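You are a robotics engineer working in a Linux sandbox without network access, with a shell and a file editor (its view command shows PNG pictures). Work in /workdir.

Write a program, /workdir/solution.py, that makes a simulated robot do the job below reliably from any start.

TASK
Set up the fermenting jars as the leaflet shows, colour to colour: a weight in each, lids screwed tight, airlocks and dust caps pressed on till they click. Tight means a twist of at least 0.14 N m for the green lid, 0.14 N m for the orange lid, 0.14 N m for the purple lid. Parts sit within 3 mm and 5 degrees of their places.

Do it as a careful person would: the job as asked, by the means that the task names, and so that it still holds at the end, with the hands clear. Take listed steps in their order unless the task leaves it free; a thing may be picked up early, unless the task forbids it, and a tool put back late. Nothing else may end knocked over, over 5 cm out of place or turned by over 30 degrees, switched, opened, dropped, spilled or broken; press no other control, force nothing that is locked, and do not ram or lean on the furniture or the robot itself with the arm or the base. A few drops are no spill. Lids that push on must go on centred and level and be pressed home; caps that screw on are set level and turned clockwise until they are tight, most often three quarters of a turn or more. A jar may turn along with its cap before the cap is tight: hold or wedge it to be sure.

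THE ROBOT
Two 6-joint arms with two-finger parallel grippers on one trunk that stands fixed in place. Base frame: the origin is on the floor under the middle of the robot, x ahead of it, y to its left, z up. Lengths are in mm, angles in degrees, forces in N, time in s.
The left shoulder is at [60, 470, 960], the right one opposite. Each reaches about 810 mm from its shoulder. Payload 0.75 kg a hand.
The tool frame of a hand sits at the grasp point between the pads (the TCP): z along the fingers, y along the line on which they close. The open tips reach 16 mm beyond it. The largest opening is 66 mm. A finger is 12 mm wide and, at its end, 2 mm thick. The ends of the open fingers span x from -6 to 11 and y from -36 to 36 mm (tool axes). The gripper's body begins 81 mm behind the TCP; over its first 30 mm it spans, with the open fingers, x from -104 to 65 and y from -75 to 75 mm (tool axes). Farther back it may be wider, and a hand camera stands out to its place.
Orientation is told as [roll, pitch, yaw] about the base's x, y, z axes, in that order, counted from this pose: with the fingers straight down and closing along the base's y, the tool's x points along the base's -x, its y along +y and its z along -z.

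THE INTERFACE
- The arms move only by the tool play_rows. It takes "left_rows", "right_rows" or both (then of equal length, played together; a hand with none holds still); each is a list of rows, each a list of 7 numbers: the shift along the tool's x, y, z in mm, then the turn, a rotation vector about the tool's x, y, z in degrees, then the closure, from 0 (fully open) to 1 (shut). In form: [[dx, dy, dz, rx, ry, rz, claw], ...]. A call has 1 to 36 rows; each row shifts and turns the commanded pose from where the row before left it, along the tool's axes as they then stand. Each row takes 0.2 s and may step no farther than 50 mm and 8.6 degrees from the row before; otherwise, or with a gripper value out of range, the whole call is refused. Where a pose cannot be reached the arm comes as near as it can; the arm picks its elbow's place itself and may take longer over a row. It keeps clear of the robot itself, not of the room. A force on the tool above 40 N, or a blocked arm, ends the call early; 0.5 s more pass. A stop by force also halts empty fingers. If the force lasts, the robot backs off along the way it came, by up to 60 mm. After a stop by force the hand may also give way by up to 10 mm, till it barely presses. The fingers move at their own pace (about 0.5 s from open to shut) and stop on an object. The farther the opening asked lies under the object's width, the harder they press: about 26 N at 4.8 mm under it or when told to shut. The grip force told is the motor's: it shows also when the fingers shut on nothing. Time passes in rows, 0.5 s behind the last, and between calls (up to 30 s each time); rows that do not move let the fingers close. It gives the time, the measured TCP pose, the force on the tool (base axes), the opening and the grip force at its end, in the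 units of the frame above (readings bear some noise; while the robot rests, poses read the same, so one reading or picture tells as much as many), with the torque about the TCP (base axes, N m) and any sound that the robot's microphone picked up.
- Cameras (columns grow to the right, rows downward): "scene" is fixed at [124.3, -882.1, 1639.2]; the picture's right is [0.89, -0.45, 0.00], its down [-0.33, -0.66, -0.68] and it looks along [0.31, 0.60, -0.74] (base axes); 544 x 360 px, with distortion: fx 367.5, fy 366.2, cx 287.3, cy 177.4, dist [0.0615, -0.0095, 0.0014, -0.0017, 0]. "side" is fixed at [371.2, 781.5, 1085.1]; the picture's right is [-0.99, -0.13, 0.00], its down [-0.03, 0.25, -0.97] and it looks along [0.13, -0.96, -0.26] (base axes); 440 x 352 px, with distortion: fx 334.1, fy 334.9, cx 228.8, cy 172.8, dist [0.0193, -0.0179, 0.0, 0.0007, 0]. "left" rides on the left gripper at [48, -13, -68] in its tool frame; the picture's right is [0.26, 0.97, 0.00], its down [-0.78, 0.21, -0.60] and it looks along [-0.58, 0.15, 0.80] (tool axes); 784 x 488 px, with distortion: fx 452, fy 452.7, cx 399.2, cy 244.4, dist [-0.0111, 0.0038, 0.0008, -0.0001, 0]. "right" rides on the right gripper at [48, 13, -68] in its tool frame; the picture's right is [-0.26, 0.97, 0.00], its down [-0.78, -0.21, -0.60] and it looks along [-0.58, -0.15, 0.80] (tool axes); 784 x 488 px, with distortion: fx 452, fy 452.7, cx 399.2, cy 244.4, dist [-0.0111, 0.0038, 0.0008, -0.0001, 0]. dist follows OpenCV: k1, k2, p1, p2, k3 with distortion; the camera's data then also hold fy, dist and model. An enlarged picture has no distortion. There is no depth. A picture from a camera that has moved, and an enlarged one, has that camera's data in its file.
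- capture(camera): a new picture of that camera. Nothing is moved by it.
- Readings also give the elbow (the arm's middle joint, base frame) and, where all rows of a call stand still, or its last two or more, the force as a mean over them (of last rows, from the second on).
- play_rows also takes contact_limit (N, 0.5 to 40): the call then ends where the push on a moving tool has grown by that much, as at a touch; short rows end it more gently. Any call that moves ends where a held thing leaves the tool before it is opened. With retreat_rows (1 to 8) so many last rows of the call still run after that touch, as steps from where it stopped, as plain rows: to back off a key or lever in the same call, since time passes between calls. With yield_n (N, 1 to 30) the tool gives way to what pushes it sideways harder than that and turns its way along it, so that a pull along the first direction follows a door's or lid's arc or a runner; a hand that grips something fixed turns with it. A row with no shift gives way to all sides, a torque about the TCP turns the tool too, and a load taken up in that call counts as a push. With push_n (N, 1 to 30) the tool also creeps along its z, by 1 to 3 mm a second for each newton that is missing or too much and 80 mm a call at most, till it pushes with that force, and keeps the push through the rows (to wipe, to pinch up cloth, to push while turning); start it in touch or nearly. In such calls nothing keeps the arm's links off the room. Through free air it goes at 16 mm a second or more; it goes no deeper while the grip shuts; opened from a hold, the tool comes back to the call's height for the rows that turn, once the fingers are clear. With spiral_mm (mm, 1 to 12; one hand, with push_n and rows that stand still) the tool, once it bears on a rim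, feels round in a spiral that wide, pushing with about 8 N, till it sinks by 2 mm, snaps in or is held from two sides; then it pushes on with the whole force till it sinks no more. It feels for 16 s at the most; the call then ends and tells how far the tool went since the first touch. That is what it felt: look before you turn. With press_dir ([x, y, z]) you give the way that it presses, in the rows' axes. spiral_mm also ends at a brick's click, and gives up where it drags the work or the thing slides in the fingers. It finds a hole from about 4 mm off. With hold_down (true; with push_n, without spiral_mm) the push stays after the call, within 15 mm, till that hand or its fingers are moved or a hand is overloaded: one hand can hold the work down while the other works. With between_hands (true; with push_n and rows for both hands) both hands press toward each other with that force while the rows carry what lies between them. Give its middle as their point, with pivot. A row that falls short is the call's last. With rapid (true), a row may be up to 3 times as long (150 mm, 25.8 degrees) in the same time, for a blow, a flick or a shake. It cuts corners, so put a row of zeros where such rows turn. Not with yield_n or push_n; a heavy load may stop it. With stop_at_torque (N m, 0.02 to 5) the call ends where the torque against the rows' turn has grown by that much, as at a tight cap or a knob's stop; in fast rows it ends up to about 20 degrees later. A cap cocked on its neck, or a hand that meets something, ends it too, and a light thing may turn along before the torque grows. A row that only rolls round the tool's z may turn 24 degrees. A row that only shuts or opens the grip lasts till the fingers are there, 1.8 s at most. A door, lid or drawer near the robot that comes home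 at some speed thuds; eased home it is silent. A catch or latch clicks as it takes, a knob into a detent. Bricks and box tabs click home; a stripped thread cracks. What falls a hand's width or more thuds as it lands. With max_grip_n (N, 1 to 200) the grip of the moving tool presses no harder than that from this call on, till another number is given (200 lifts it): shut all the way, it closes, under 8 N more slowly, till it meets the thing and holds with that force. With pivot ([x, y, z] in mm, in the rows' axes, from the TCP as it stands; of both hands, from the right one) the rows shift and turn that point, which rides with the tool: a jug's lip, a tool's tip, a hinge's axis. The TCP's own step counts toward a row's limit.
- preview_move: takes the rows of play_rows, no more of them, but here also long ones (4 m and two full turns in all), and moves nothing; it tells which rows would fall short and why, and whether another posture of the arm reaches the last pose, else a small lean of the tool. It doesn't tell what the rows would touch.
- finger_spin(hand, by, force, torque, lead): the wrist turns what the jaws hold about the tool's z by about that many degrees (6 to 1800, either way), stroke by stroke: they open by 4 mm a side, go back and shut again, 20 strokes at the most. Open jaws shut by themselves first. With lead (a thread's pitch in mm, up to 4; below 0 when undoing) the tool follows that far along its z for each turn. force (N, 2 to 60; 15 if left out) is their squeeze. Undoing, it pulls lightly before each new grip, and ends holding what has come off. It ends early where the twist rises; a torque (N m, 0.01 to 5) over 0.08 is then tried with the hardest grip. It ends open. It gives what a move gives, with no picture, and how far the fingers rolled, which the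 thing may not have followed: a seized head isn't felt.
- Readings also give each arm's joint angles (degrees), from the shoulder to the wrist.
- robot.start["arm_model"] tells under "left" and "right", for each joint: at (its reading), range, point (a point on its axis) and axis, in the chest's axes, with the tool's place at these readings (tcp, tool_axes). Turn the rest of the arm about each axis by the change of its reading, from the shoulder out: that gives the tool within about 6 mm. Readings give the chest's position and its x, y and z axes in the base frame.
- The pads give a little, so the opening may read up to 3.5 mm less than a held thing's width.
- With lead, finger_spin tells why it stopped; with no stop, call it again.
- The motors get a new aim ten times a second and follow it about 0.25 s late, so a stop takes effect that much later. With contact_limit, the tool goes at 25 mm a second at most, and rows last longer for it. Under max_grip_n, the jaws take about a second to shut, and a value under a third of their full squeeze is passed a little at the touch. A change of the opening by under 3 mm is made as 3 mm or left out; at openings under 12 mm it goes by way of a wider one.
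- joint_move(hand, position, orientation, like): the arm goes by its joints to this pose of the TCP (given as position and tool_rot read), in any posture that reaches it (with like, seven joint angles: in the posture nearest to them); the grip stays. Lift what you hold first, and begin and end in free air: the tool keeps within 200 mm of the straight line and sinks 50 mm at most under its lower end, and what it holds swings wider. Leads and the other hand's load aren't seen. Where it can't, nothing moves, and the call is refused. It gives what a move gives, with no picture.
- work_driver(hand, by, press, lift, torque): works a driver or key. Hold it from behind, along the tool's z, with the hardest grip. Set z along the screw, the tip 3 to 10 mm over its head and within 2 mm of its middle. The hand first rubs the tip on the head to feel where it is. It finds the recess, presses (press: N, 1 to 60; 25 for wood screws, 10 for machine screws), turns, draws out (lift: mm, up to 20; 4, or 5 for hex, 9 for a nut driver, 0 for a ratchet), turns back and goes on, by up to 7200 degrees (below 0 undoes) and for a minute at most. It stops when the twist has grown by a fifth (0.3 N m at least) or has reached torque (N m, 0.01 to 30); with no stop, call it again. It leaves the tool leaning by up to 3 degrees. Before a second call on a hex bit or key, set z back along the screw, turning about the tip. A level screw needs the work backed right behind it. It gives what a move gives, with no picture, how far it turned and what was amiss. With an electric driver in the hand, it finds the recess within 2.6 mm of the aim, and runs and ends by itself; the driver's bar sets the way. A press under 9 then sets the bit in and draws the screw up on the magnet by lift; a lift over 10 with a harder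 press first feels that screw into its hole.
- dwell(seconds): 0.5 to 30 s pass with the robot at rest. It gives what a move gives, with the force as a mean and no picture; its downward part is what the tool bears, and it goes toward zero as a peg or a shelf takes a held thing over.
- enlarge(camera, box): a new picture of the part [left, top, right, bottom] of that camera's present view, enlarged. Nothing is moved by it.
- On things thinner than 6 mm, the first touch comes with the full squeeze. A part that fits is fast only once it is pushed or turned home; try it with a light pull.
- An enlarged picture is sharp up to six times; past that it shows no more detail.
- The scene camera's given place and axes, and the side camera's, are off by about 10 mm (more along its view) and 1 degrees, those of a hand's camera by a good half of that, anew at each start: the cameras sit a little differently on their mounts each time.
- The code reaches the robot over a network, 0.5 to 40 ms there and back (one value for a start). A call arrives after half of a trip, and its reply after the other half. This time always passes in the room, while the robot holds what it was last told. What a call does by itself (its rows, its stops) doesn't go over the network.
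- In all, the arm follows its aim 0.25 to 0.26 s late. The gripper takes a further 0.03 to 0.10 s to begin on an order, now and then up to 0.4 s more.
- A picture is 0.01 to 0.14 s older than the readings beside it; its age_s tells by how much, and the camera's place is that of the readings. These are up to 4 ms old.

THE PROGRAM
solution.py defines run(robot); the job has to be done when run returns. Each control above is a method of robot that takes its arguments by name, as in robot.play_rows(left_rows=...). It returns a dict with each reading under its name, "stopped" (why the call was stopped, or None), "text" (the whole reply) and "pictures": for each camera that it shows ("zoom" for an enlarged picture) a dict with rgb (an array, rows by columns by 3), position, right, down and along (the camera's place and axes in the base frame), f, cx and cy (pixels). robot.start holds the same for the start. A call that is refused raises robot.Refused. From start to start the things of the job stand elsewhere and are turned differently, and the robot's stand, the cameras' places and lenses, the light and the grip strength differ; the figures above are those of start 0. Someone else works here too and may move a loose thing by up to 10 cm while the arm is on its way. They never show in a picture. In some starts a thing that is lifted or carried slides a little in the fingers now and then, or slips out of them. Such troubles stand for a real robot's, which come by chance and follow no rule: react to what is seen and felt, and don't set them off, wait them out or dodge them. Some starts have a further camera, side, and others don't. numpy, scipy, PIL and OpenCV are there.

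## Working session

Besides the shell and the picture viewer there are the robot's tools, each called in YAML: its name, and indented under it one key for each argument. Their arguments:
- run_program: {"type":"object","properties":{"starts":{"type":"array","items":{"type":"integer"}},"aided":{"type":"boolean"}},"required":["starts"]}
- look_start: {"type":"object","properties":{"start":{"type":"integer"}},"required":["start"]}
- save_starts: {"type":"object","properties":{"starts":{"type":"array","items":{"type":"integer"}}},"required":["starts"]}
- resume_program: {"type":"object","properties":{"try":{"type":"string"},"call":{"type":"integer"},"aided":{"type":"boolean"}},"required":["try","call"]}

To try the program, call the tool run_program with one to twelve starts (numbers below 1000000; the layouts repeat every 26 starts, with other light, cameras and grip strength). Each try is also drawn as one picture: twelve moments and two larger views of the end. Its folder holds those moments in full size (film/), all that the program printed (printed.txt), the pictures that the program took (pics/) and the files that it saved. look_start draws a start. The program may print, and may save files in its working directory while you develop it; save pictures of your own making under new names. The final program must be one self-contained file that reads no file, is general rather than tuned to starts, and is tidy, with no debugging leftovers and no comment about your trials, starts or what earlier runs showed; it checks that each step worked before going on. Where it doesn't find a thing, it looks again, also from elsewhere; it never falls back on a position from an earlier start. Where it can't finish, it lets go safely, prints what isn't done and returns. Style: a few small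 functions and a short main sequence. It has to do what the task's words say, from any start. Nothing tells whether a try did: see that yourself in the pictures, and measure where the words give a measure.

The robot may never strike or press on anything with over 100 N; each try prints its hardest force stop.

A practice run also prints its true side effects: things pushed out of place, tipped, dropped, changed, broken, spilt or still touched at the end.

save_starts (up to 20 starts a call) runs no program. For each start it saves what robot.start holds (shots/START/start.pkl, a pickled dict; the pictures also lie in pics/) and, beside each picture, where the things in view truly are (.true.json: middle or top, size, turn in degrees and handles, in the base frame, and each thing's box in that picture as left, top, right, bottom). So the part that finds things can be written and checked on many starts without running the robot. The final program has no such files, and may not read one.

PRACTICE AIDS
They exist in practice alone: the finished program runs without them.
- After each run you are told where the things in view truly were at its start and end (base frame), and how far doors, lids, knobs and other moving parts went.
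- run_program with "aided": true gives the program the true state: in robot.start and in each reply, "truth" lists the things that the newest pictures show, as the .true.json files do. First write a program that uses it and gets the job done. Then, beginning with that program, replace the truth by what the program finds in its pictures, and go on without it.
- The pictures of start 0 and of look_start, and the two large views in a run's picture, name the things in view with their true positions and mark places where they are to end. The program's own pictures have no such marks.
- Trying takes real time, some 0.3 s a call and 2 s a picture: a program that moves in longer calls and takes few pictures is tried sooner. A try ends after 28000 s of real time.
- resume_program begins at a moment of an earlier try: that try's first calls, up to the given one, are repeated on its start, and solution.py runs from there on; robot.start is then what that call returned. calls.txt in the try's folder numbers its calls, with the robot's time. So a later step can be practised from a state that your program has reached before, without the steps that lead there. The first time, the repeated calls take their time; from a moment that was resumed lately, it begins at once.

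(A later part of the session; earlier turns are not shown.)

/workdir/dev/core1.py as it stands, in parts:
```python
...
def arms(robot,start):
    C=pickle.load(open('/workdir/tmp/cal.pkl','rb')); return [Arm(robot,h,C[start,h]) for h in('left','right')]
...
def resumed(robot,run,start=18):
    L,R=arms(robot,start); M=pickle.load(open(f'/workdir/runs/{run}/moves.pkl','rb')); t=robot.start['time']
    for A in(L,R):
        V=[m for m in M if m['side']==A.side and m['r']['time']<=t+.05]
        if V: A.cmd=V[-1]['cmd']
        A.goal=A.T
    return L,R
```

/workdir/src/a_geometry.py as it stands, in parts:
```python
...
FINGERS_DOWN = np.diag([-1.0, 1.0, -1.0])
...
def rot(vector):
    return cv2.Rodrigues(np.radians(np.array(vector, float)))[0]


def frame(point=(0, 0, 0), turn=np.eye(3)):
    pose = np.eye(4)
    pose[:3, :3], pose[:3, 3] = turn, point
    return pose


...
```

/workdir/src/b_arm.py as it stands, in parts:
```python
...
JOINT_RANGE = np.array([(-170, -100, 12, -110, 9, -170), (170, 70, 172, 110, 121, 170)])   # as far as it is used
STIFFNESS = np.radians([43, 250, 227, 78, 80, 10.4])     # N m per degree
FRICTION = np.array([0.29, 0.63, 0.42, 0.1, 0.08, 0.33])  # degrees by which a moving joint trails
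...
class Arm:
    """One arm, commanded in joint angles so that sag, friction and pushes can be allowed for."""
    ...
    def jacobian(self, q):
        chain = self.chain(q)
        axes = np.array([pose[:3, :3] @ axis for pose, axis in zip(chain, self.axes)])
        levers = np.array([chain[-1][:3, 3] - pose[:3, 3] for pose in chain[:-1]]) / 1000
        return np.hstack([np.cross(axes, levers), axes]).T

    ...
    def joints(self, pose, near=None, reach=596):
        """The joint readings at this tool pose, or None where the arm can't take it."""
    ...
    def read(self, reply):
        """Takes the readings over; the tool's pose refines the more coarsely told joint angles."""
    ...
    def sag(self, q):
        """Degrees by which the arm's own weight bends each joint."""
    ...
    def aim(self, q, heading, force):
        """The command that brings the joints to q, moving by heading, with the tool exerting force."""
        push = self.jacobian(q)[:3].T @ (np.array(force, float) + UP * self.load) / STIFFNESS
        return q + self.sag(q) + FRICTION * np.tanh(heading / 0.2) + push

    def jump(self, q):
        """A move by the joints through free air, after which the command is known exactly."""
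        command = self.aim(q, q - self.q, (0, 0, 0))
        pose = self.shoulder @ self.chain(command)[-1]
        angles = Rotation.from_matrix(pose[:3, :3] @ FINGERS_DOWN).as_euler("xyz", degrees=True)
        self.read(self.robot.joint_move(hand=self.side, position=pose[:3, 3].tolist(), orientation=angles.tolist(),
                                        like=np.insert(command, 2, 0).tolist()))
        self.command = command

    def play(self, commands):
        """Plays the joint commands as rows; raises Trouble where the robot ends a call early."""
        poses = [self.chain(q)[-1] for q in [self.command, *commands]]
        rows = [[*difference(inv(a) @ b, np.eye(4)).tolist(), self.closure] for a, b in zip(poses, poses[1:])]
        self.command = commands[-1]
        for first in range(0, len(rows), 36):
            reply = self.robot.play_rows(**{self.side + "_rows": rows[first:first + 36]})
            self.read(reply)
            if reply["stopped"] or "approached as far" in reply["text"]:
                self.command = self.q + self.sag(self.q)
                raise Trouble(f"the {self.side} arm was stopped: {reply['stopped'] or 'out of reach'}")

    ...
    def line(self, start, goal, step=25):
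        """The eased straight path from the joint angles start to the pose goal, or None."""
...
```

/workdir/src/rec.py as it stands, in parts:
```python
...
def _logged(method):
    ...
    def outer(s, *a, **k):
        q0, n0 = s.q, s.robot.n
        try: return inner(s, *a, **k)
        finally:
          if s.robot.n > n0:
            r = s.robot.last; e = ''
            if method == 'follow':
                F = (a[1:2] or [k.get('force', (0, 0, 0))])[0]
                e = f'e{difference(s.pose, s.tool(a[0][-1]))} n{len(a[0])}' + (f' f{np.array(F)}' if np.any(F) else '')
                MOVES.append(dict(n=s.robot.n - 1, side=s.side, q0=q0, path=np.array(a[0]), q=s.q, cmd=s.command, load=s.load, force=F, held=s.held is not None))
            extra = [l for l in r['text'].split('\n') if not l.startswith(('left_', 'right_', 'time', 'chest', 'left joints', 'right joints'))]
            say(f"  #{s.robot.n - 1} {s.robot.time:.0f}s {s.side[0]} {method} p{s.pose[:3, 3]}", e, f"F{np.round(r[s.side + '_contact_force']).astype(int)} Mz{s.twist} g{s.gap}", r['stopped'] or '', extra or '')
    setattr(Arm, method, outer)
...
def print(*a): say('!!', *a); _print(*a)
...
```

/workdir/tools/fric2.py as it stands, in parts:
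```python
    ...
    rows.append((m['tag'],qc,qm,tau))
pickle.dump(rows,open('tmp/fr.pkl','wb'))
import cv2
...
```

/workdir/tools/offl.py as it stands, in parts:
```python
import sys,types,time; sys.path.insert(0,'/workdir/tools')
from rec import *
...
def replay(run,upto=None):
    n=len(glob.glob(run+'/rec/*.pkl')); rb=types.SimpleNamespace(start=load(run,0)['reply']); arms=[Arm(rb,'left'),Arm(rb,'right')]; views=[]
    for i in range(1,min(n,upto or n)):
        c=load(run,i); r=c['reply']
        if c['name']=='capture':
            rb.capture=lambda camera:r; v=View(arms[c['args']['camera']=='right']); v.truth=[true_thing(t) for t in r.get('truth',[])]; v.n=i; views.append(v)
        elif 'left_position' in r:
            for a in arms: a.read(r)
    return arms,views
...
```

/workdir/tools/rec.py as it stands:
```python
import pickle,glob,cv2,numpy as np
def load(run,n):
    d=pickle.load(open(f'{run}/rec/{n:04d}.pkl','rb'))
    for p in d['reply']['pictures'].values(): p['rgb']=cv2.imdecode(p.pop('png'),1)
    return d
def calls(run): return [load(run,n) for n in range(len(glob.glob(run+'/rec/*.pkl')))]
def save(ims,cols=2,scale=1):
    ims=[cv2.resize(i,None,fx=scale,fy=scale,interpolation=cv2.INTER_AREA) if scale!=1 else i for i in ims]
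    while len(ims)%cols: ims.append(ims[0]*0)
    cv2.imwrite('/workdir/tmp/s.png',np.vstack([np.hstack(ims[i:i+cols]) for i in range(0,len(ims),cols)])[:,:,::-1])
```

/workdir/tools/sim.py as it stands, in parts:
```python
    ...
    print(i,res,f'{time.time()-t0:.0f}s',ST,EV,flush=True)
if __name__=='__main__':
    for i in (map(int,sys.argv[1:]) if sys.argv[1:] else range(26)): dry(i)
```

```bash
cd /workdir && cut -c1-200 runs/020_start12/log.txt | head -230
```

```text
== survey  call 0 t0 real0
  #1 2s l jump p[ 300.6  330.2 1021.3]  F[ 5 -4  2] Mz0.04 g66.0  
  #2 3s r jump p[ 330.4 -449.8 1001.5]  F[6 1 1] Mz-0.06 g66.0  
  #3 8s r follow p[ 522.9 -378.9  999.7] e[-0.1 -2.9 -0.3  0.   0.1 -0.1] n18 F[-12  -2  -3] Mz0.05 g66.0  
  #5 15s r follow p[ 573.7 -418.5 1001.2] e[-0.3 -2.5  1.2 -0.1 -0.2 -0.2] n21 F[-12  -2  -3] Mz-0.12 g66.0  
  #7 20s r follow p[ 314.9 -447.8  919.7] e[-0.1 -0.8 -0.3 -0.  -0.3 -0.1] n22 F[6 0 0] Mz0.05 g66.0  
  #9 26s r follow p[ 547.6 -326.   961. ] e[ 0.6 -1.   1.   0.1 -0.1  0.1] n23 F[-15  -4  -4] Mz0.09 g66.0  
  #11 30s r follow p[ 513.3 -352.8  998.1] e[ 0.3  0.2 -1.9  0.1  0.3  0. ] n9 F[11  4  2] Mz-0.1 g66.0  
  #13 34s r follow p[ 355.8 -292.7  960.8] e[ 0.8 -1.7  0.8  0.3 -0.1  0.2] n11 F[8 5 1] Mz0.06 g66.0  
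  #15 36s r follow p[413.9 -92.6 959.3] e[-3.1  0.4 -0.7 -0.1  0.1  0. ] n7 F[-7 -8 -1] Mz0.09 g66.0  
  #17 39s r follow p[374.9 -62.1 961.3] e[-0.1 -0.1  1.3 -0.   0.1  0.1] n5 F[ -7 -10  -3] Mz0.14 g66.0  
  #19 44s r follow p[ 328.7 -449.1 1001.7] e[-1.3  0.9  1.7 -0.1 -0.2  0.2] n19 F[4 1 1] Mz-0.14 g66.0  
  #20 48s l follow p[338.  123.9 999.1] e[ 0.  -0.1 -0.9 -0.   0.  -0. ] n16 F[-7 10 -3] Mz-0.1 g66.0  
  #22 52s l follow p[398.   87.5 960.9] e[ 1.  -1.5  0.9 -0.4 -0.1 -0.1] n9 F[-8 12 -2] Mz0.1 g66.0  
  #24 55s l follow p[487.7 102.7 957.8] e[-0.3 -0.3 -2.2  0.4  0.3  0.3] n8 F[ 14 -10   2] Mz0.07 g66.0  
  #26 58s l follow p[473.1 115.9 957.8] e[ 0.1 -0.1 -2.2 -0.   0.2  0.1] n8 F[10 -7  0] Mz-0.13 g66.0  
  #28 61s l follow p[490.  210.1 960.1] e[-0.   0.1  0.1  0.  -0.2  0. ] n8 F[-11   7  -2] Mz-0.13 g66.0  
  #30 65s l follow p[431.5 186.7 958.1] e[ 0.5 -0.3 -1.9  0.1  0.1  0.1] n11 F[11 -7  0] Mz-0.11 g66.0  
  #32 67s l follow p[ 445.1  155.1 1001.8] e[ 0.1  0.1  1.8  0.  -0.  -0.2] n7 F[-12   7  -5] Mz-0.03 g66.0  
  #34 71s l follow p[423.1 183.  958.1] e[-0.9  0.  -1.9  0.2  0.2 -0.1] n11 F[ 8 -5  0] Mz-0.05 g66.0  
 FIND holder in 16: [582.8 -72.3 739.9]
 FIND orange jar in 16: [678.1 150.3 739.2]
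 FIND green airlock in 16: [ 735.1 -330.6  746.5]
 FIND orange airlock in 16: [ 726.5 -394.8  746.1]
 FIND purple airlock in 16: [ 744.  -266.3  746.2]
 FIND weight for the green jar in 16: [ 491.2 -101.3  739.8]
 FIND weight for the orange jar in 16: [464.7 -30.8 740.2]
 FIND weight for the purple jar in 16: [470.1  38.5 740. ]
calibrated in 23s [array([-0.2,  1. ,  0.2,  0. ,  1.6, -0.8,  0. ,  0.7,  0.3, -0.5, -0.7,  0. ,  0.6,  0.1,  0.2,  0.1,  0.2,  0. ]), array([ 0.2, -0.2,  0.8, -0.1, -0.1,  0.8, -0.1, -0.5,  1.4, -0.
gauge [4.6 0.8] -0.23 ['oh:0.1', 'pj:0.1', 'oj:0.6', 'gj:0.6', 'gl:0.1', 'ol:0.4', 'pl:0.8', 'ga:0.2', 'oa:0.3', 'pa:0.5', 'pd:0.7', 'od:0.4', 'gd:0.5', 'ww:1.1', 'ww:0.7', 'ww:0.3']
== clear_work_place  call 35 t71 real134
  #36 98s l follow p[ 299.6  330.4 1020. ] e[-0.4  0.4  0.  -0.  -0.1 -0. ] n14 F[ 4 -4  1] Mz0.07 g66.0  
  #37 104s r follow p[451.5   0.4 817.9] e[ 1.5  0.2  1.6 -0.1 -0.2 -0. ] n22 F[-6 -8  2] Mz0.01 g66.0  
 #38 SEE weight for the purple jar q0.47 at[469.4  35.2 740. ] d[0. 0. 0.] ERR[ 0.2  0.2 -0. ] tilt0 NOT SEEN
 FIND weight for the purple jar in 1: no
  #39 107s r follow p[457.2  18.3 826.3] e[ 0.8 -0.8  2.1  0.  -0.3 -0.2] n9 F[-10 -13   1] Mz0.08 g66.0  
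 #40 SEE weight for the purple jar q0.67 at[469.4  35.2 740. ] d[0. 0. 0.] ERR[ 0.2  0.2 -0. ] tilt0 NOT SEEN
 FIND weight for the purple jar in 1: no
  #41 111s r follow p[444.1   4.1 814.9] e[-0.1 -0.  -1.4 -0.3  0.2  0.1] n9 F[ 8 10 -4] Mz-0.01 g66.0  
 #42 SEE weight for the purple jar q0.44 at[469.4  35.2 740. ] d[0. 0. 0.] ERR[ 0.2  0.2 -0. ] tilt0 NOT SEEN
 FIND weight for the purple jar in 1: no
  #43 116s r follow p[ 330.7 -450.9 1001.3] e[ 0.7 -0.9  1.3  0.  -0.3 -0.1] n21 F[6 2 1] Mz-0.09 g66.0  
  #44 119s l follow p[362.1 146.6 966.6] e[-1.5 -0.9 -1.2  0.1  0.   0.1] n8 F[-5  5 -1] Mz0.06 g66.0  
 FIND weight for the purple jar in 1: [470.4  35.  740.3]
  #46 121s r grip p[ 329.7 -451.1 1001.4]  F[6 1 2] Mz-0.07 g22.8  
  #47 124s l follow p[ 297.   328.1 1019.6] e[-3.  -1.9 -0.4 -0.1 -0.3 -0.1] n8 F[ 5 -4  2] Mz-0.09 g66.0  
  #48 130s r follow p[468.8  33.9 800.8] e[ 1.   3.3  7.8  0.6 -0.3 -0.3] n24 F[-2 -2  3] Mz-0.03 g22.8  
  #49 131s r follow p[467.1  31.6 796.2] e[-0.7  1.   3.2  0.2 -0.4  0.2] n1 F[-1  0  1] Mz0.07 g22.8  
  #50 133s r follow p[466.9  31.5 771.1] e[-0.9  0.9  3.1 -0.2 -0.1  0.3] n5 F[-9 -9  3] Mz-0.03 g22.8  
  #51 134s r grip p[468.   33.1 771.7]  F[-2 -1  2] Mz-0.03 g13.5  
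  #52 136s r follow p[467.2  31.7 807.2] e[-0.6  1.1 -0.7  0.  -0.   0.1] n7 F[ 6  7 -6] Mz0.02 g13.5  
  #53 140s r follow p[297.9 105.1 787. ] e[-0.2 -0.3  4.3 -0.  -0.4  0.1] n10 F[-1 -3  2] Mz0.05 g13.5  
 #54 HELD weight for the purple jar q0.56 d[-0.3 -0.5  2.6 -0.7  0.4 -0. ] ERR[-0.9 -0.8 -0.5] tilt0 | target ERR[-0.1 -0.   0. ] tilt0
  #55 141s r follow p[298.8 107.8 781.4] e[ 0.   0.4  4.9  0.2 -0.1  0.1] n2 F[-3 -8  3] Mz0.09 g13.5  
  #56 143s r follow p[299.1 107.1 774. ] e[ 0.3 -0.3  2.5 -0.1 -0.1  0.1] n4 F[ -4 -10   2] Mz-0.02 g13.5  
  #57 144s r follow p[298.8 108.4 773.6] e[ 0.   1.   2.1  0.3 -0.  -0.1] n1 f[-0. -0. -2.] F[0 2 2] Mz-0.08 g13.5  
  #58 145s r follow p[299.2 109.1 774.1] e[ 0.4  0.7  0.5  0.3 -0.1  0. ] n1 F[ 2  6 -1] Mz-0.04 g13.5  
  #59 147s r grip p[300.  109.2 774.4]  F[ 2  3 -1] Mz0.04 g23.6  
  #60 148s r follow p[299.7 108.6 803.5] e[-0.3 -0.6 -2.9 -0.3 -0.   0.1] n3 F[ 2  4 -5] Mz0.02 g23.6  
  #61 150s r grip p[300.1 109.4 805.3]  F[ 4  7 -4] Mz0.03 g65.8  
== bring_holder  call 61 t150 real236
  #62 155s r follow p[ 583.8 -119.   837.9] e[ 0.1 -0.7  2.4 -0.2 -0.4 -0.2] n19 F[-13  -6   2] Mz-0.15 g65.8  
 #63 SEE holder q1.00 at[582.8 -73.  740. ] d[ 0.1 -0.4  0.1] ERR[ 0.1 -0.5  0. ] tilt0 yaw-0.1 
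  #64 157s r grip p[ 582.6 -117.9  838.7]  F[-14  -6   1] Mz-0.12 g33.9  
  #65 158s r follow p[545.2 -73.  812.5] e[ 1.6  6.5 16.3  0.5 -1.3  0.3] n3 F[2 0 2] Mz0.01 g33.9  
  #66 160s r follow p[545.9 -78.7 799.4] e[ 2.3  0.7  3.2  0.3 -0.5  0. ] n1 F[2 2 2] Mz-0.03 g33.9  
  #67 161s r follow p[545.2 -79.2 799.2] e[ 1.6  0.2  3.   0.2 -0.2 -0. ] n1 F[-3 -4  2] Mz0.01 g33.9  
  #68 162s r follow p[545.1 -79.2 799.1] e[ 1.5  0.3  2.9  0.2 -0.2 -0.1] n1 F[-5 -3  1] Mz0.0 g33.9  
  #69 163s r follow p[545.  -79.2 799. ] e[ 1.4  0.2  2.8  0.2 -0.1 -0. ] n1 F[-4 -3  2] Mz-0.03 g33.9  
  #70 165s r follow p[545.1 -79.9 773.8] e[ 1.5 -0.4  2.6 -0.  -0.3 -0.1] n5 F[-6 -4  3] Mz-0.02 g33.9  
  #71 166s r grip p[545.  -79.3 774.3]  F[-5 -3  3] Mz-0.01 g0.0  
!! bring_holder: the holder isn't in the fingers
  #72 168s r grip p[545.6 -79.3 774.7]  F[ 4  1 -1] Mz0.06 g34.0  
  #73 170s r follow p[544.9 -80.1 832.6] e[-0.6 -0.9 -2.  -0.3  0.2 -0.3] n5 F[ 0 -1 -5] Mz0.0 g34.0  
  #74 171s r jump p[545.3 -80.5 832.5]  F[-3  0 -1] Mz-0.04 g34.0  
  #75 172s r grip p[545.2 -80.  832.9]  F[-1  0 -1] Mz-0.04 g66.0  
  #76 174s r follow p[ 585.9 -122.9  837.2] e[ 2.2 -4.1  1.6  0.1 -0.  -0.5] n2 F[-15  -6   2] Mz-0.14 g66.0  
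 #77 SEE holder q0.15 at[582.8 -73.  740. ] d[0. 0. 0.] ERR[-61.9  14.5   0. ] tilt0 yaw-0.1 NOT SEEN
 FIND holder in 1: [643.6 -88.6 740.3]
  #78 182s r follow p[596.7 -91.3 830.2] e[-1.2 -1.7 -5.8 -0.2  0.2 -0.1] n23 F[13 11 -3] Mz0.04 g66.0  
 #79 SEE holder q0.92 at[643.7 -87.7 740.5] d[0.1 0.9 0.2] ERR[-1.  -0.4  0.5] tilt0 yaw0.6 
  #80 184s r grip p[595.8 -92.2 829.9]  F[ 4  3 -3] Mz0.11 g51.0  
  #81 186s r follow p[ 644.2 -137.1  797.9] e[ 4.6 -1.7  1.2  0.3 -0.5  0. ] n3 F[5 2 1] Mz0.02 g51.0  
  #82 187s r follow p[ 640.9 -135.9  796.7] e[ 1.3 -0.6 -0.  -0.1  0.1 -0.1] n1 F[ 7  4 -1] Mz0.12 g51.0  
  #83 189s r follow p[ 640.2 -136.8  771.5] e[ 0.7 -1.4 -0.2 -0.1 -0.1 -0.2] n5 F[-2 -2  2] Mz0.01 g51.0  
  #84 190s r grip p[ 639.7 -136.1  771.6]  F[-11  -8   3] Mz0.19 g32.7  
  #85 193s r follow p[ 639.7 -135.7  808.8] e[ 0.1 -0.4 -2.9 -0.3  0.2  0.1] n8 F[  9   6 -10] Mz-0.12 g32.7  
  #86 194s r follow p[ 639.1 -135.9  818.1] e[-0.6  0.2 -3.5 -0.2  0.3  0.3] n2 F[ 6  5 -9] Mz0.01 g32.7  
  #87 199s r follow p[ 502.8 -131.9  821.5] e[ 1.8  0.3  0.1 -0.2 -0.1  0.4] n16 F[10  8 -9] Mz-0.03 g32.7  
  #88 203s r follow p[ 363.7 -127.7  822. ] e[ 1.4  0.6  0.9  0.  -0.   0.1] n16 F[ 5  7 -8] Mz0.1 g32.7  
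  #89 206s r follow p[ 364.7 -126.6  775.9] e[ 2.3  1.6  4.8  0.4 -0.4  0.1] n12 F[-1 -1  0] Mz-0.05 g32.7  
  #90 207s r follow p[ 364.6 -126.7  775.8] e[-0.1 -0.1 -0.1 -0.   0.  -0. ] n1 F[ 1  3 -3] Mz-0.04 g32.7  
  #91 208s r grip p[ 363.6 -127.3  775.4]  F[-1 -2 -2] Mz-0.01 g50.7  
  #92 210s r follow p[ 363.9 -128.2  807.6] e[ 0.3 -0.9  0.2 -0.3  0.1 -0.3] n3 F[ 2  3 -4] Mz-0.02 g50.7  
  #93 212s r grip p[ 363.6 -128.3  807.4]  F[-1 -2  0] Mz-0.03 g65.7  
  #94 218s r follow p[ 333.  -125.4  893.6] e[-0.4 -1.1  0.  -0.3  0.2 -0.1] n19 F[-2  0 -5] Mz-0.08 g65.7  
 #95 SEE holder q1.00 at[369.9 -78.7 740.9] d[ 0.6  0.3 -3.5] ERR[-0.9 -0.3  0.9] tilt0 yaw-0.3 
== fit_one jar call 95 t218 real328
  #96 223s r follow p[ 329.2 -450.5 1000.8] e[-0.8 -0.5  0.8 -0.1 -0.4  0.1] n19 F[7 0 1] Mz0.07 g65.7  
  #97 228s l follow p[345.7 -33.8 832.6] e[-1.9 -1.4  0.4  0.   0.  -0.4] n18 F[-4  5  3] Mz0.01 g66.0  
 #98 SEE holder q0.96 at[371.6 -76.7 739.6] d[ 1.7  2.  -1.3] ERR[ 0.9  1.6 -0.4] tilt0 yaw-0.1 
  #99 234s l follow p[507.  248.  882.4] e[-2.8  0.8 -4.1  0.4  0.6 -0. ] n20 F[ 4 -2 -4] Mz0.13 g66.0  
 #100 SEE purple jar q0.94 at[558.  155.2 739.4] d[ 0.3 -1.2 -0.6] ERR[ 0.2 -1.2 -0.6] tilt0 
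  #101 237s l follow p[556.3 157.8 878.1] e[ 1.4 -3.1  3.  -0.2 -0.4  0.5] n9 F[-1  1  2] Mz-0.09 g66.0  
  #102 238s l follow p[553.6 159.1 874.5] e[-1.4 -1.8 -0.6  0.2 -0.2 -0.2] n1 F[1 0 1] Mz-0.03 g66.0  
  #103 239s l follow p[553.2 159.3 874.7] e[-1.8 -1.6 -0.3  0.2  0.  -0.2] n1 F[-6  2  0] Mz-0.01 g66.0  
  #104 240s l follow p[553.9 160.  874.8] e[-1.1 -0.9 -0.2  0.1  0.1 -0.1] n1 F[-3  2  0] Mz0.0 g66.0  
  #105 243s l follow p[554.6 159.4 826.9] e[-0.3 -1.5  1.8  0.  -0.1 -0.3] n9 F[ 2 -1  3] Mz-0.02 g66.0  
  #106 244s l grip p[555.  159.9 826.9]  F[-1  0  4] Mz0.06 g59.4  
  #107 247s l follow p[553.1 161.4 859.5] e[-1.9  0.5 -5.6  0.4  0.5 -0.1] n7 F[ 2 -1 -8] Mz-0.01 g59.4  
  #108 252s l follow p[ 368.5 -169.   877.2] e[-0.5 -3.   7.  -0.5 -0.2 -0.2] n18 F[-2  7 -1] Mz-0.07 g59.4  
 #109 HELD purple jar q0.93 d[ 0.3  0.7 -0.  -0.4 -0.4  0. ] ERR[ 0.8  1.1 -1.2] tilt1 | target ERR[ 0.9  1.6 -0.4] tilt0 yaw-0.1
  #110 254s l follow p[ 369.3 -169.4  866. ] e[-0.5 -1.4  3.9 -0.2 -0.3 -0.1] n4 F[-8 17 -3] Mz-0.04 g59.4  
  #111 255s l follow p[ 367.6 -169.   861.8] e[-2.2 -1.  -0.3 -0.2  0.2 -0.1] n1 F[ 2 -6 -2] Mz0.05 g59.4  
  #112 256s l follow p[ 368.7 -168.5  863.1] e[-1.1 -0.5  1.  -0.1 -0.1 -0. ] n1 F[-5 10 -3] Mz-0.08 g59.4  
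  #113 257s l follow p[ 369.3 -169.5  863.7] e[-0.5 -1.4  1.6 -0.4 -0.3 -0. ] n1 F[ 0  0 -2] Mz0.02 g59.4  
  #114 258s l follow p[ 369.3 -169.4  863.8] e[-0.5 -1.4  1.7 -0.4 -0.3 -0. ] n1 F[-8 14 -4] Mz0.04 g59.4  
  #115 261s l follow p[ 369.4 -168.6  835.2] e[-0.4 -0.6  2.1 -0.  -0.2  0.1] n11 F[-7 15  0] Mz-0.06 g59.4  
  #116 262s l follow p[ 369.  -168.1  832.9] e[-0.9 -0.1 -0.2  0.2 -0.2 -0. ] n1 f[-0. -0. -2.] F[ 1 -3  3] Mz-0.01 g59.4  
  #117 264s l follow p[ 369.  -168.4  832.7] e[ 0.  -0.3 -0.2 -0.2 -0.3 -0. ] n1 F[  7 -12   2] Mz-0.13 g59.4  
  #118 265s l grip p[ 368.1 -168.1  832.2]  F[ 2 -1 -2] Mz-0.01 g66.0  
  #119 267s l follow p[ 368.  -168.6  883.7] e[-0.1 -0.5 -5.5  0.3  0.3 -0.1] n5 F[ 1 -2 -4] Mz0.01 g66.0  
  #120 270s l follow p[ 348.4 -128.6  882.5] e[-0.2 -2.3 12.7 -1.2 -0.7  0.1] n10 F[ 2 -3  2] Mz0.03 g66.0  
 #121 SEE purple jar q0.94 at[ 371.1 -171.8  745.5] d[ 0.8 -0.1  0.8] ERR[ 1.   0.6 -0.5] tilt0 
== fit_one jar call 121 t270 real408
  #122 274s l follow p[325.2   4.6 859.5] e[ 0.7 -1.2 -2.2 -0.2  0.2 -0.1] n11 F[ 3 -8 -3] Mz0.07 g66.0  
 #123 SEE holder q0.95 at[372.  -76.8 739.7] d[ 0.4 -0.1  0.1] ERR[ 0.3  1.5 -0.3] tilt0 yaw-0.1 
  #124 278s l follow p[595.9 194.3 895.4] e[ 2.1  0.6  1.1  0.1 -0.1  0.1] n14 F[-8  4  0] Mz-0.06 g66.0  
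 #125 SEE orange jar q1.00 at[677.6 150.4 739.6] d[-0.7  0.3  0.4] ERR[-1.2  0.5 -0.4] tilt0 
  #126 282s l follow p[676.5 152.9 883.2] e[ 3.5 -0.4  7.4 -0.1 -1.   0.2] n13 F[2 0 3] Mz-0.04 g66.0  
  #127 283s l follow p[673.3 153.2 874.8] e[ 0.3  0.  -1.   0.1 -0.2  0. ] n1 F[ 8 -5  1] Mz0.07 g66.0  
  #128 286s l follow p[672.5 153.4 826.9] e[-0.4  0.2  1.1  0.  -0.3  0. ] n9 F[ 2 -1  3] Mz0.0 g66.0  
  #129 287s l grip p[672.4 153.3 826.9]  F[-6  3  4] Mz0.07 g58.9  
  #130 290s l follow p[673.8 153.1 859.6] e[ 0.8 -0.2 -6.2  0.3  0.   0. ] n7 F[ 6 -3 -8] Mz0.03 g58.9  
  #131 294s l follow p[366.3 -75.5 879.9] e[-2.9 -3.7  9.1 -0.8 -0.2 -0.5] n16 F[ 2 -5 -2] Mz0.04 g58.9  
 #132 HELD orange jar q0.92 d[ 0.4 -0.4 -0.6 -0.3 -0.1 -0. ] ERR[-0.3  1.  -0.8] tilt1 | target ERR[ 0.3  1.5 -0.3] tilt0 yaw-0.1
  #133 296s l follow p[368.6 -73.2 865.1] e[-0.4 -1.5  2.6 -0.4 -0.2  0.1] n5 F[ 0  1 -1] Mz-0.09 g58.9  
  #134 297s l follow p[368.3 -71.9 863.9] e[-0.7 -0.2  1.4 -0.1  0.1  0.1] n1 F[-4  4 -3] Mz0.03 g58.9  
  #135 300s l follow p[374.  -78.5 855.5] e[ 5.  -6.8 22.  -2.2 -1.1  0.1] n11 F[-6  9 11] Mz0.07 g58.9  
  #136 302s l follow p[373.8 -78.9 855.2] e[ 4.8 -7.2 21.7 -2.1 -1.2  0.1] n1 f[-0. -0. -2.] F[-2  6 17] Mz-0.07 g58.9  
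  #137 303s l follow p[367.5 -69.3 844.8] e[-3.5  2.4 -8.7  1.2  0.8  0. ] n1 f[-0. -0. -2.] F[-1 -1 -6] Mz0.05 g58.9  
  #138 304s l follow p[367.2 -69.  845.1] e[-0.3  0.2  0.2  0.2  0.2  0. ] n1 F[-4  7 -2] Mz0.02 g58.9  
  #139 305s l grip p[367.5 -69.6 845.4]  F[-1  1  0] Mz0.01 g66.0  
  #140 307s l follow p[367.2 -70.5 897.9] e[-0.3 -0.8 -4.4  0.3  0.1 -0.2] n5 F[ 1  0 -5] Mz-0.05 g66.0  
  #141 310s l follow p[348.4 -38.5 899.1] e[ 0.6 -3.5 11.6 -1.2 -0.6 -0.1] n6 F[ 0 -1  3] Mz0.1 g66.0  
 #142 SEE orange jar q0.45 at[369.  -72.9 757.4] d[0. 0. 0.] ERR[ 4.3 -5.6 11.4] tilt0 NOT SEEN
  #143 313s l follow p[361.7 -59.3 902.9] e[ 3.  -4.4  5.2 -0.9 -0.2 -0.1] n11 F[ 2 -2  2] Mz-0.03 g66.0  
 #144 SEE orange jar q0.73 at[372.7 -79.1 758.7] d[ 3.8 -6.2  1.3] ERR[  8.  -11.8  12.7] tilt0 
!! fit_one: the orange jar isn't seated
  #145 315s l follow p[362.3 -60.4 966. ] e[ 0.5 -1.1  3.1 -0.5 -0.3  0.1] n5 F[-4  8 -3] Mz-0.12 g66.0  
  #146 316s l jump p[362.1 -60.  966.1]  F[-2  4 -2] Mz0.02 g66.0  
  #147 318s l follow p[363.2 -61.9 900.9] e[ 1.3 -2.4  2.3 -0.5 -0.2 -0.5] n3 F[ 0 -2  2] Mz0.03 g66.0  
 #148 SEE orange jar q0.60 at[372.7 -79.1 758.7] d[0. 0. 0.] ERR[  8.  -11.8  12.7] tilt0 NOT SEEN
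  #149 320s l follow p[364.9 -63.5 904.7] e[ 2.4 -2.4  5.7 -1.2 -0.4 -0.2] n3 F[ 0 -1  4] Mz-0.1 g66.0  
 #150 SEE orange jar q0.67 at[372.7 -79.1 758.7] d[0. 0. 0.] ERR[  8.  -11.8  12.7] tilt0 NOT SEEN
  #151 324s l follow p[355.8 -45.6 903.1] e[ 2.8 -1.2 12.1 -1.  -0.7  0.1] n11 F[ 1 -2  3] Mz-0.05 g66.0  
 #152 SEE orange jar q0.58 at[372.7 -79.1 758.7] d[0. 0. 0.] ERR[  8.  -11.8  12.7] tilt0 NOT SEEN
!! fit_one: the orange jar can't be seen in its place
  #153 326s l follow p[356.  -46.5 959.7] e[ 0.2 -0.9 -3.3  0.1  0.1 -0.1] n5 F[ 0  0 -5] Mz0.02 g66.0  
  #154 326s l jump p[356.  -46.6 959.9]  F[ 0  0 -1] Mz0.05 g66.0  
  #155 328s l follow p[352.9 -40.8 890.7] e[ 0.8  2.5  0.5 -0.1 -0.2  0.1] n3 F[ 1 -1  3] Mz-0.07 g66.0  
 #156 SEE orange jar q0.28 at[372.7 -79.1 758.7] d[0. 0. 0.] ERR[  8.  -11.8  12.7] tilt0 NOT SEEN
  #157 332s l follow p[365.6 -62.3 906.3] e[ 3.  -1.1  7.3 -1.  -0.8 -0.2] n11 F[ 2 -2  3] Mz-0.09 g66.0  
 #158 SEE orange jar q0.70 at[372.7 -79.1 758.7] d[0. 0. 0.] ERR[  8.  -11.8  12.7] tilt0 NOT SEEN
  #159 335s l follow p[353.9 -45.6 902.2] e[ 0.9 -1.3 11.2 -0.9 -0.2  0.2] n11 F[-1  0  3] Mz0.03 g66.0  
 #160 SEE orange jar q0.62 at[372.7 -79.1 758.7] d[0. 0. 0.] ERR[  8.  -11.8  12.7] tilt0 NOT SEEN
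!! fit_one: the orange jar can't be seen in its place
  #161 338s l follow p[354.  -46.8 959.6] e[ 0.1 -1.2 -2.6 -0.   0.1 -0.1] n5 F[ 0  0 -4] Mz0.0 g66.0  
  #162 338s l jump p[354.  -46.9 959.8]  F[ 1 -1  0] Mz0.01 g66.0  
  #163 340s l follow p[350.9 -41.7 894.3] e[-1.8  1.6  3.9 -0.1  0.1  0. ] n3 F[-1 -1  3] Mz0.06 g66.0  
 #164 SEE orange jar q0.28 at[372.7 -79.1 758.7] d[0. 0. 0.] ERR[  8.  -11.8  12.7] tilt0 NOT SEEN
  #165 344s l follow p[365.7 -63.1 905.9] e[ 3.2 -2.   6.9 -0.7 -0.4  0.1] n11 F[ 1 -1  2] Mz-0.09 g66.0  
 #166 SEE orange jar q0.78 at[371.4 -76.8 752.2] d[-1.3  2.4 -6.5] ERR[ 6.7 -9.4  6.2] tilt0 
!! fit_one: the orange jar isn't seated
  #167 346s l follow p[365.7 -62.9 967.1] e[ 0.   0.2  1.3 -0.3 -0.2 -0.1] n5 F[-9 14 -3] Mz0.03 g66.0  
  #168 347s l jump p[365.6 -62.7 968. ]  F[-2  4 -2] Mz0.06 g66.0  
!! Not done: orange jar, green jar, weight for the green jar, weight for the orange jar, weight for the purple jar, green lid, orange lid, purple lid, green airlock, orange airlock, purple airlock, pu
  #169 352s l follow p[ 300.2  330.  1021.8] e[ 0.2  0.   1.8 -0.  -0.  -0.2] n22 F[ 4 -4  1] Mz-0.08 g66.0  
end real535 cpu36
```

```bash
cd /workdir && cat > tools/fr.py <<'EOF'
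import sys; sys.path.insert(0,'/workdir/tools')
from offl import *
run=sys.argv[1]
M=pickle.load(open(run+'/moves.pkl','rb'))
rb=types.SimpleNamespace(start=load(run,0)['reply']); arms={s:Arm(rb,s) for s in ('left','right')}
import matplotlib; matplotlib.use('Agg'); import matplotlib.pyplot as plt
fig,ax=plt.subplots(2,6,figsize=(18,7))
for r,side in enumerate(arms):
    a=arms[side]; X=[]
    for m in M:
        if m['side']!=side or np.any(m['force']): continue
        a.load=m['load']; q=m['q']
        res=m['cmd']-a.aim(q,np.zeros(6),(0,0,0))   # command beyond equilibrium
        P=np.vstack([m['q0'],m['path']])
        # last significant direction
        d=np.zeros(6)
        for j in range(6):
            k=len(P)-1
            while k>0 and abs(P[k,j]-P[k-1,j])<1e-4: k-=1
            s=np.sign(P[k,j]-P[k-1,j]); k0=k
            while k0>0 and (P[k0,j]-P[k0-1,j])*s>=0: k0-=1
            d[j]=P[k,j]-P[k0,j]
        X.append(np.r_[res,d,q-P[-1],a.sag(q)])
    X=np.array(X)
    for j in range(6):
        ax[r,j].scatter(np.clip(X[:,6+j],-4,4)+np.random.randn(len(X))*0.03,X[:,j],c=X[:,12+j],cmap='coolwarm',vmin=-.5,vmax=.5,edgecolors='k',linewidths=.3); ax[r,j].set_title(f'{side} j{j+1}'); ax[r,j].grid()
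        ax[r,j].axhline(FRICTION[j]); ax[r,j].axhline(-FRICTION[j])
plt.tight_layout(); plt.savefig('tmp/s.png',dpi=80)
EOF
rm -f tmp/s.png; python3 tools/fr.py runs/020_start12
```

```text
Traceback (most recent call last):
  File "/workdir/tools/fr.py", line 6, in <module>
    import matplotlib; matplotlib.use('Agg'); import matplotlib.pyplot as plt
    ^^^^^^^^^^^^^^^^^
ModuleNotFoundError: No module named 'matplotlib'
```

```bash
cd /workdir && cat > tools/plot.py <<'EOF'
import numpy as np,cv2
def panel(series,title='',w=300,h=260,xl=None,yl=None,hl=()):
    im=np.full((h,w,3),255,np.uint8); X=np.concatenate([s[0] for s in series]); Y=np.concatenate([s[1] for s in series])
    xl=xl or (X.min()-1e-6,X.max()+1e-6); yl=yl or (Y.min()-1e-6,Y.max()+1e-6)
    P=lambda x,y:(int(30+(x-xl[0])/(xl[1]-xl[0])*(w-40)),int(h-20-(y-yl[0])/(yl[1]-yl[0])*(h-40)))
    for y in (0,*hl): cv2.line(im,P(xl[0],y),P(xl[1],y),(200,200,200) if y else (120,120,120))
    cv2.line(im,P(0,yl[0]),P(0,yl[1]),(200,200,200))
    cols=[(200,0,0),(0,0,200),(0,150,0),(200,120,0),(150,0,150),(0,150,150),(0,0,0),(120,120,120)]
    for i,s in enumerate(series):
        pts=[P(x,y) for x,y in zip(s[0],s[1])]
        for p in pts: cv2.circle(im,p,2,cols[i%8],-1)
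        if len(s)>2: cv2.polylines(im,[np.int32(pts)],False,cols[i%8])
    t=lambda s,p:cv2.putText(im,s,p,0,0.35,(0,0,0))
    t(title,(60,12)); t(f'{yl[1]:.2f}',(0,22)); t(f'{yl[0]:.2f}',(0,h-22)); t(f'{xl[0]:.1f}',(25,h-5)); t(f'{xl[1]:.1f}',(w-35,h-5))
    return im
EOF
python3 - <<'EOF'
import re
s=open('/workdir/tools/fr.py').read()
s=s.replace("import matplotlib; matplotlib.use('Agg'); import matplotlib.pyplot as plt\nfig,ax=plt.subplots(2,6,figsize=(18,7))","from plot import panel; ims=[]")
s=s[:s.index("        ax[r,j].scatter")]+"        ims.append(panel([(np.clip(X[:,6+j],-4,4)+np.random.randn(len(X))*0.05,X[:,j])],f'{side} j{j+1}',hl=(FRICTION[j],-FRICTION[j]),yl=(-1.6*FRICTION[j]-.2,1.6*FRICTION[j]+.2),w=260))\nsave(ims,6)\n"
open('/workdir/tools/fr.py','w').write(s)
EOF
rm -f tmp/s.png; python3 tools/fr.py runs/020_start12
```

```text
(no output)
```

View /workdir/tmp/s.png

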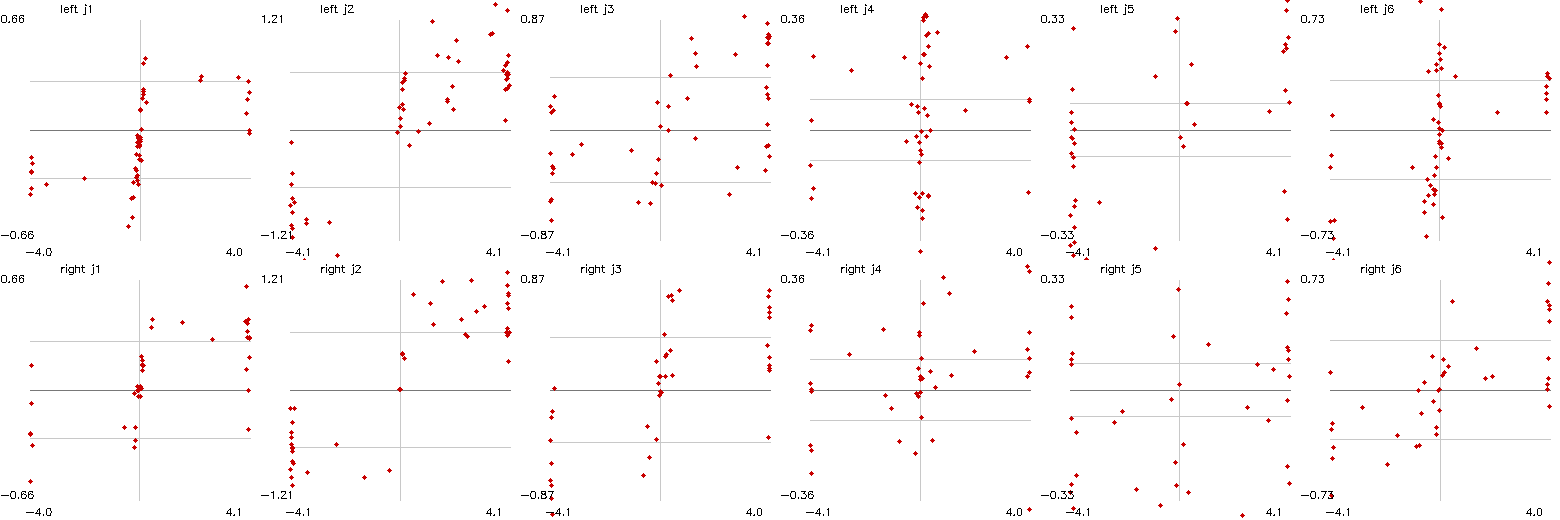

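```bash
cd /workdir && cat > tools/fr2.py <<'EOF'
import sys; sys.path.insert(0,'/workdir/tools')
from offl import *
from plot import panel
run=sys.argv[1]
M=pickle.load(open(run+'/moves.pkl','rb'))
rb=types.SimpleNamespace(start=load(run,0)['reply']); arms={s:Arm(rb,s) for s in ('left','right')}
ims=[];ims2=[]
for r,side in enumerate(arms):
    a=arms[side]; X=[]; C=[]
    for m in M:
        if m['side']!=side or np.any(m['force']) or m['held']: continue
        a.load=m['load']; q=m['q']; rep=load(run,m['n'])['reply']
        res=m['cmd']-a.aim(q,np.zeros(6),(0,0,0))
        tau=-a.jacobian(q).T@np.r_[rep[side+'_contact_force'],rep[side+'_moment']]
        P=np.vstack([m['q0'],m['path']]); d=np.zeros(6)
        for j in range(6):
            k=len(P)-1
            while k>0 and abs(P[k,j]-P[k-1,j])<1e-4: k-=1
            s=np.sign(P[k,j]-P[k-1,j]); k0=k
            while k0>0 and (P[k0,j]-P[k0-1,j])*s>=0: k0-=1
            d[j]=P[k,j]-P[k0,j]
        X.append(np.r_[res,d,tau]); n=res-tau/STIFFNESS
        C.append(np.r_[n,a.jacobian(q)@n*np.repeat([np.radians(1000),1],3)])
    X=np.array(X); C=np.array(C)
    print(side,'noise joints mean',C.mean(0),'sd',C.std(0)); print(np.corrcoef(C[:,:6].T)); print(np.corrcoef(C[:,6:].T))
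    for j in range(6):
        ims.append(panel([(np.clip(X[:,6+j],-4,4)+np.random.randn(len(X))*0.05,X[:,12+j]/STIFFNESS[j])],f'{side} j{j+1} tau/K vs travel',hl=(FRICTION[j],-FRICTION[j]),w=260,h=220))
        ims2.append(panel([(X[:,12+j]/STIFFNESS[j],X[:,j])],f'{side} j{j+1} res vs tau/K',w=260,h=220))
save(ims+ims2,6)
EOF
rm -f tmp/s.png; python3 tools/fr2.py runs/020_start12
```

```text
left noise joints mean [-0.01  0.08  0.09  0.05  0.06 -0.1  -0.33  0.68 -1.38  0.19  0.05 -0.03] sd [0.56 0.63 0.48 0.32 1.08 0.45 5.75 4.21 6.41 1.15 1.24 0.74]
[[ 1.    0.36 -0.01 -0.21  0.26  0.29]
 [ 0.36  1.   -0.1   0.19  0.77 -0.16]
 [-0.01 -0.1   1.   -0.23  0.11  0.29]
 [-0.21  0.19 -0.23  1.   -0.06 -0.74]
 [ 0.26  0.77  0.11 -0.06  1.    0.07]
 [ 0.29 -0.16  0.29 -0.74  0.07  1.  ]]
[[ 1.    0.39  0.7  -0.61 -0.74  0.75]
 [ 0.39  1.   -0.19  0.39  0.24  0.73]
 [ 0.7  -0.19  1.   -0.89 -0.88  0.37]
 [-0.61  0.39 -0.89  1.    0.91 -0.19]
 [-0.74  0.24 -0.88  0.91  1.   -0.34]
 [ 0.75  0.73  0.37 -0.19 -0.34  1.  ]]
right noise joints mean [ 0.31  0.27  0.17  0.06  0.21 -0.1  -3.74  1.7  -4.13 -0.3   0.53  0.56] sd [0.76 0.71 0.47 0.27 1.2  0.38 7.25 7.79 8.48 1.06 1.65 1.04]
[[ 1.    0.1  -0.28 -0.19  0.14  0.26]
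 [ 0.1   1.    0.21  0.29  0.92 -0.29]
 [-0.28  0.21  1.    0.11  0.17 -0.18]
 [-0.19  0.29  0.11  1.    0.03 -0.49]
 [ 0.14  0.92  0.17  0.03  1.   -0.1 ]
 [ 0.26 -0.29 -0.18 -0.49 -0.1   1.  ]]
[[ 1.   -0.44  0.64  0.47 -0.71 -0.74]
 [-0.44  1.    0.37  0.47 -0.2   0.84]
 [ 0.64  0.37  1.    0.89 -0.89 -0.07]
 [ 0.47  0.47  0.89  1.   -0.76 -0.01]
 [-0.71 -0.2  -0.89 -0.76  1.    0.16]
 [-0.74  0.84 -0.07 -0.01  0.16  1.  ]]
```

View /workdir/tmp/s.png

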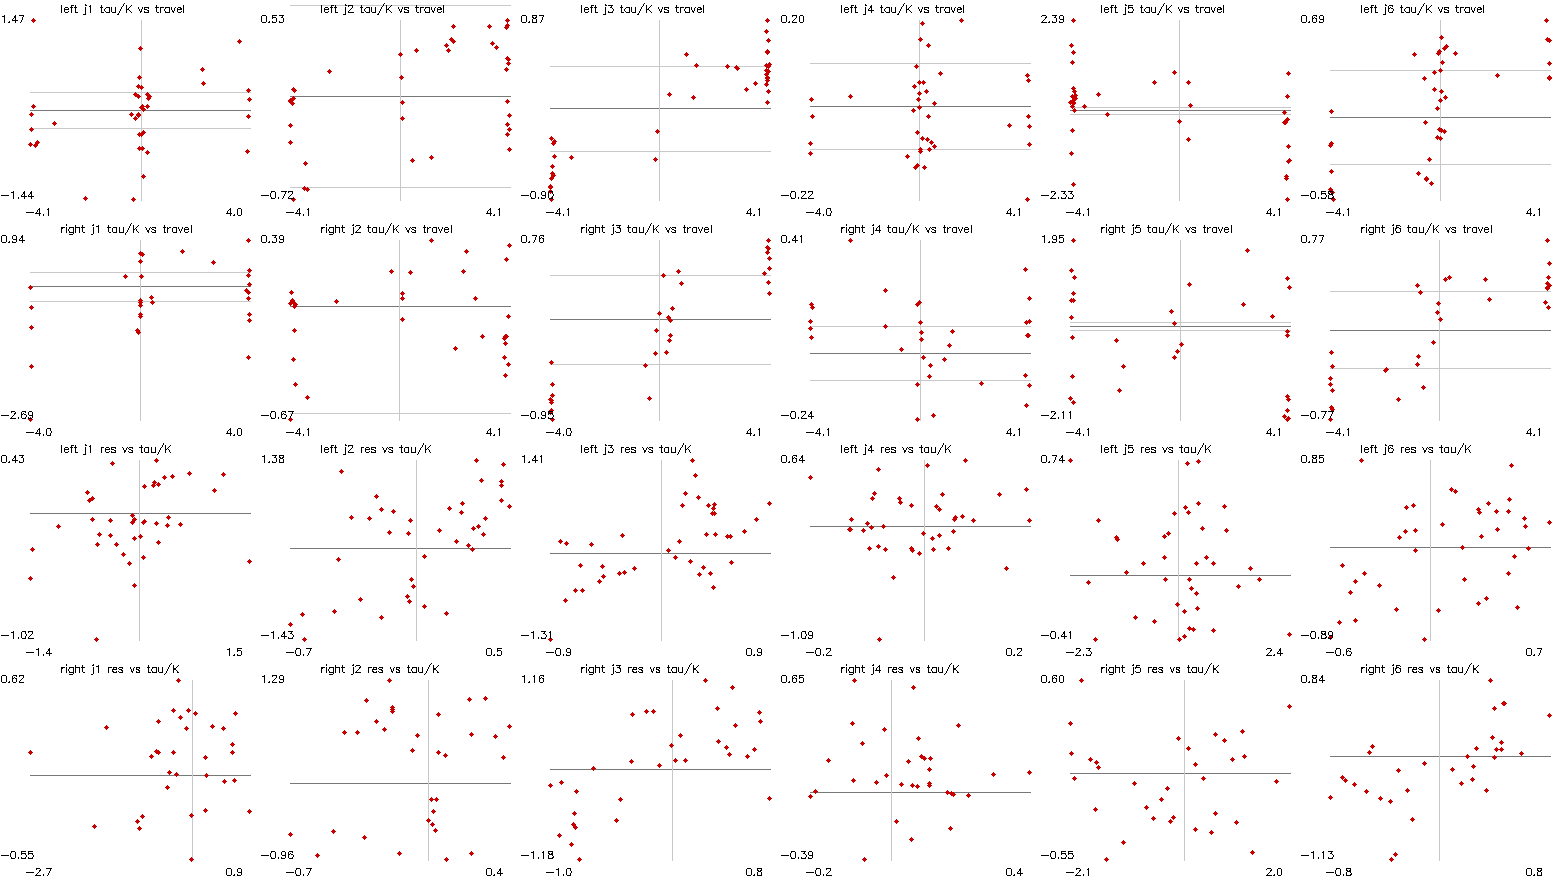

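```bash
cd /workdir && cat > tools/fr3.py <<'EOF'
import sys; sys.path.insert(0,'/workdir/tools')
from offl import *
import b_nothing if False else None
EOF
cat > tools/fr3.py <<'EOF'
import sys; sys.path.insert(0,'/workdir/tools')
from offl import *
JOINT_RANGE[0]=-400;JOINT_RANGE[1]=400
def data(run):
    n=len(glob.glob(run+'/rec/*.pkl')); rb=types.SimpleNamespace(start=load(run,0)['reply']); arms={s:Arm(rb,s) for s in ('left','right')}; out=[]; cmd={}; hist={}; prev={}
    for i in range(1,n):
        c=pickle.load(open(f'{run}/rec/{i:04d}.pkl','rb')); r=c['reply']; k=c['args']
        if c['name']=='joint_move':
            a=arms[k['hand']]; cmd[a.side]=frame(k['position'],Rotation.from_euler('xyz',k['orientation'],degrees=True).as_matrix()@FINGERS_DOWN); a.read(r)
        elif c['name']=='play_rows':
            side='left' if 'left_rows' in k else 'right'; a=arms[side]; q0=a.q; a.read(r); Q=[]
            for row in k[side+'_rows']:
                cmd[side]=cmd[side]@frame(row[:3],rot(row[3:6])); Q.append(a.joints(cmd[side],Q[-1] if Q else q0,reach=605.8))
            if any(q is None for q in Q): continue
            Q=np.array(Q); 
            out.append(dict(n=i,side=side,q0=q0,q=a.q,Q=Q,sag=a.sag(a.q),J=a.jacobian(a.q)*np.repeat([np.radians(1000),1],3)[:,None],gap=a.gap,closure=k[side+'_rows'][-1][6]))
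    return out
if __name__=='__main__':
    D={}
    for run in sorted(glob.glob('runs/01[78]_*'))+['runs/020_start12']:
        try: D[run]=data(run)
        except Exception as e: print(run,repr(e))
    pickle.dump(D,open('tmp/fr.pkl','wb')); print({k:len(v) for k,v in D.items()})
EOF
python3 tools/fr3.py
```

```text
runs/020_start12 FileNotFoundError(2, 'No such file or directory')
{'runs/017_start0': 21, 'runs/017_start10': 17, 'runs/017_start16': 21, 'runs/017_start2': 17, 'runs/017_start21': 17, 'runs/017_start29': 17, 'runs/017_start38': 17, 'runs/017_start45': 17, 'runs/018_start0': 18, 'runs/018_start10': 18, 'runs/018_start14': 18, 'runs/018_start31': 18, 'runs/018_start44': 18, 'runs/018_start59': 18}
```

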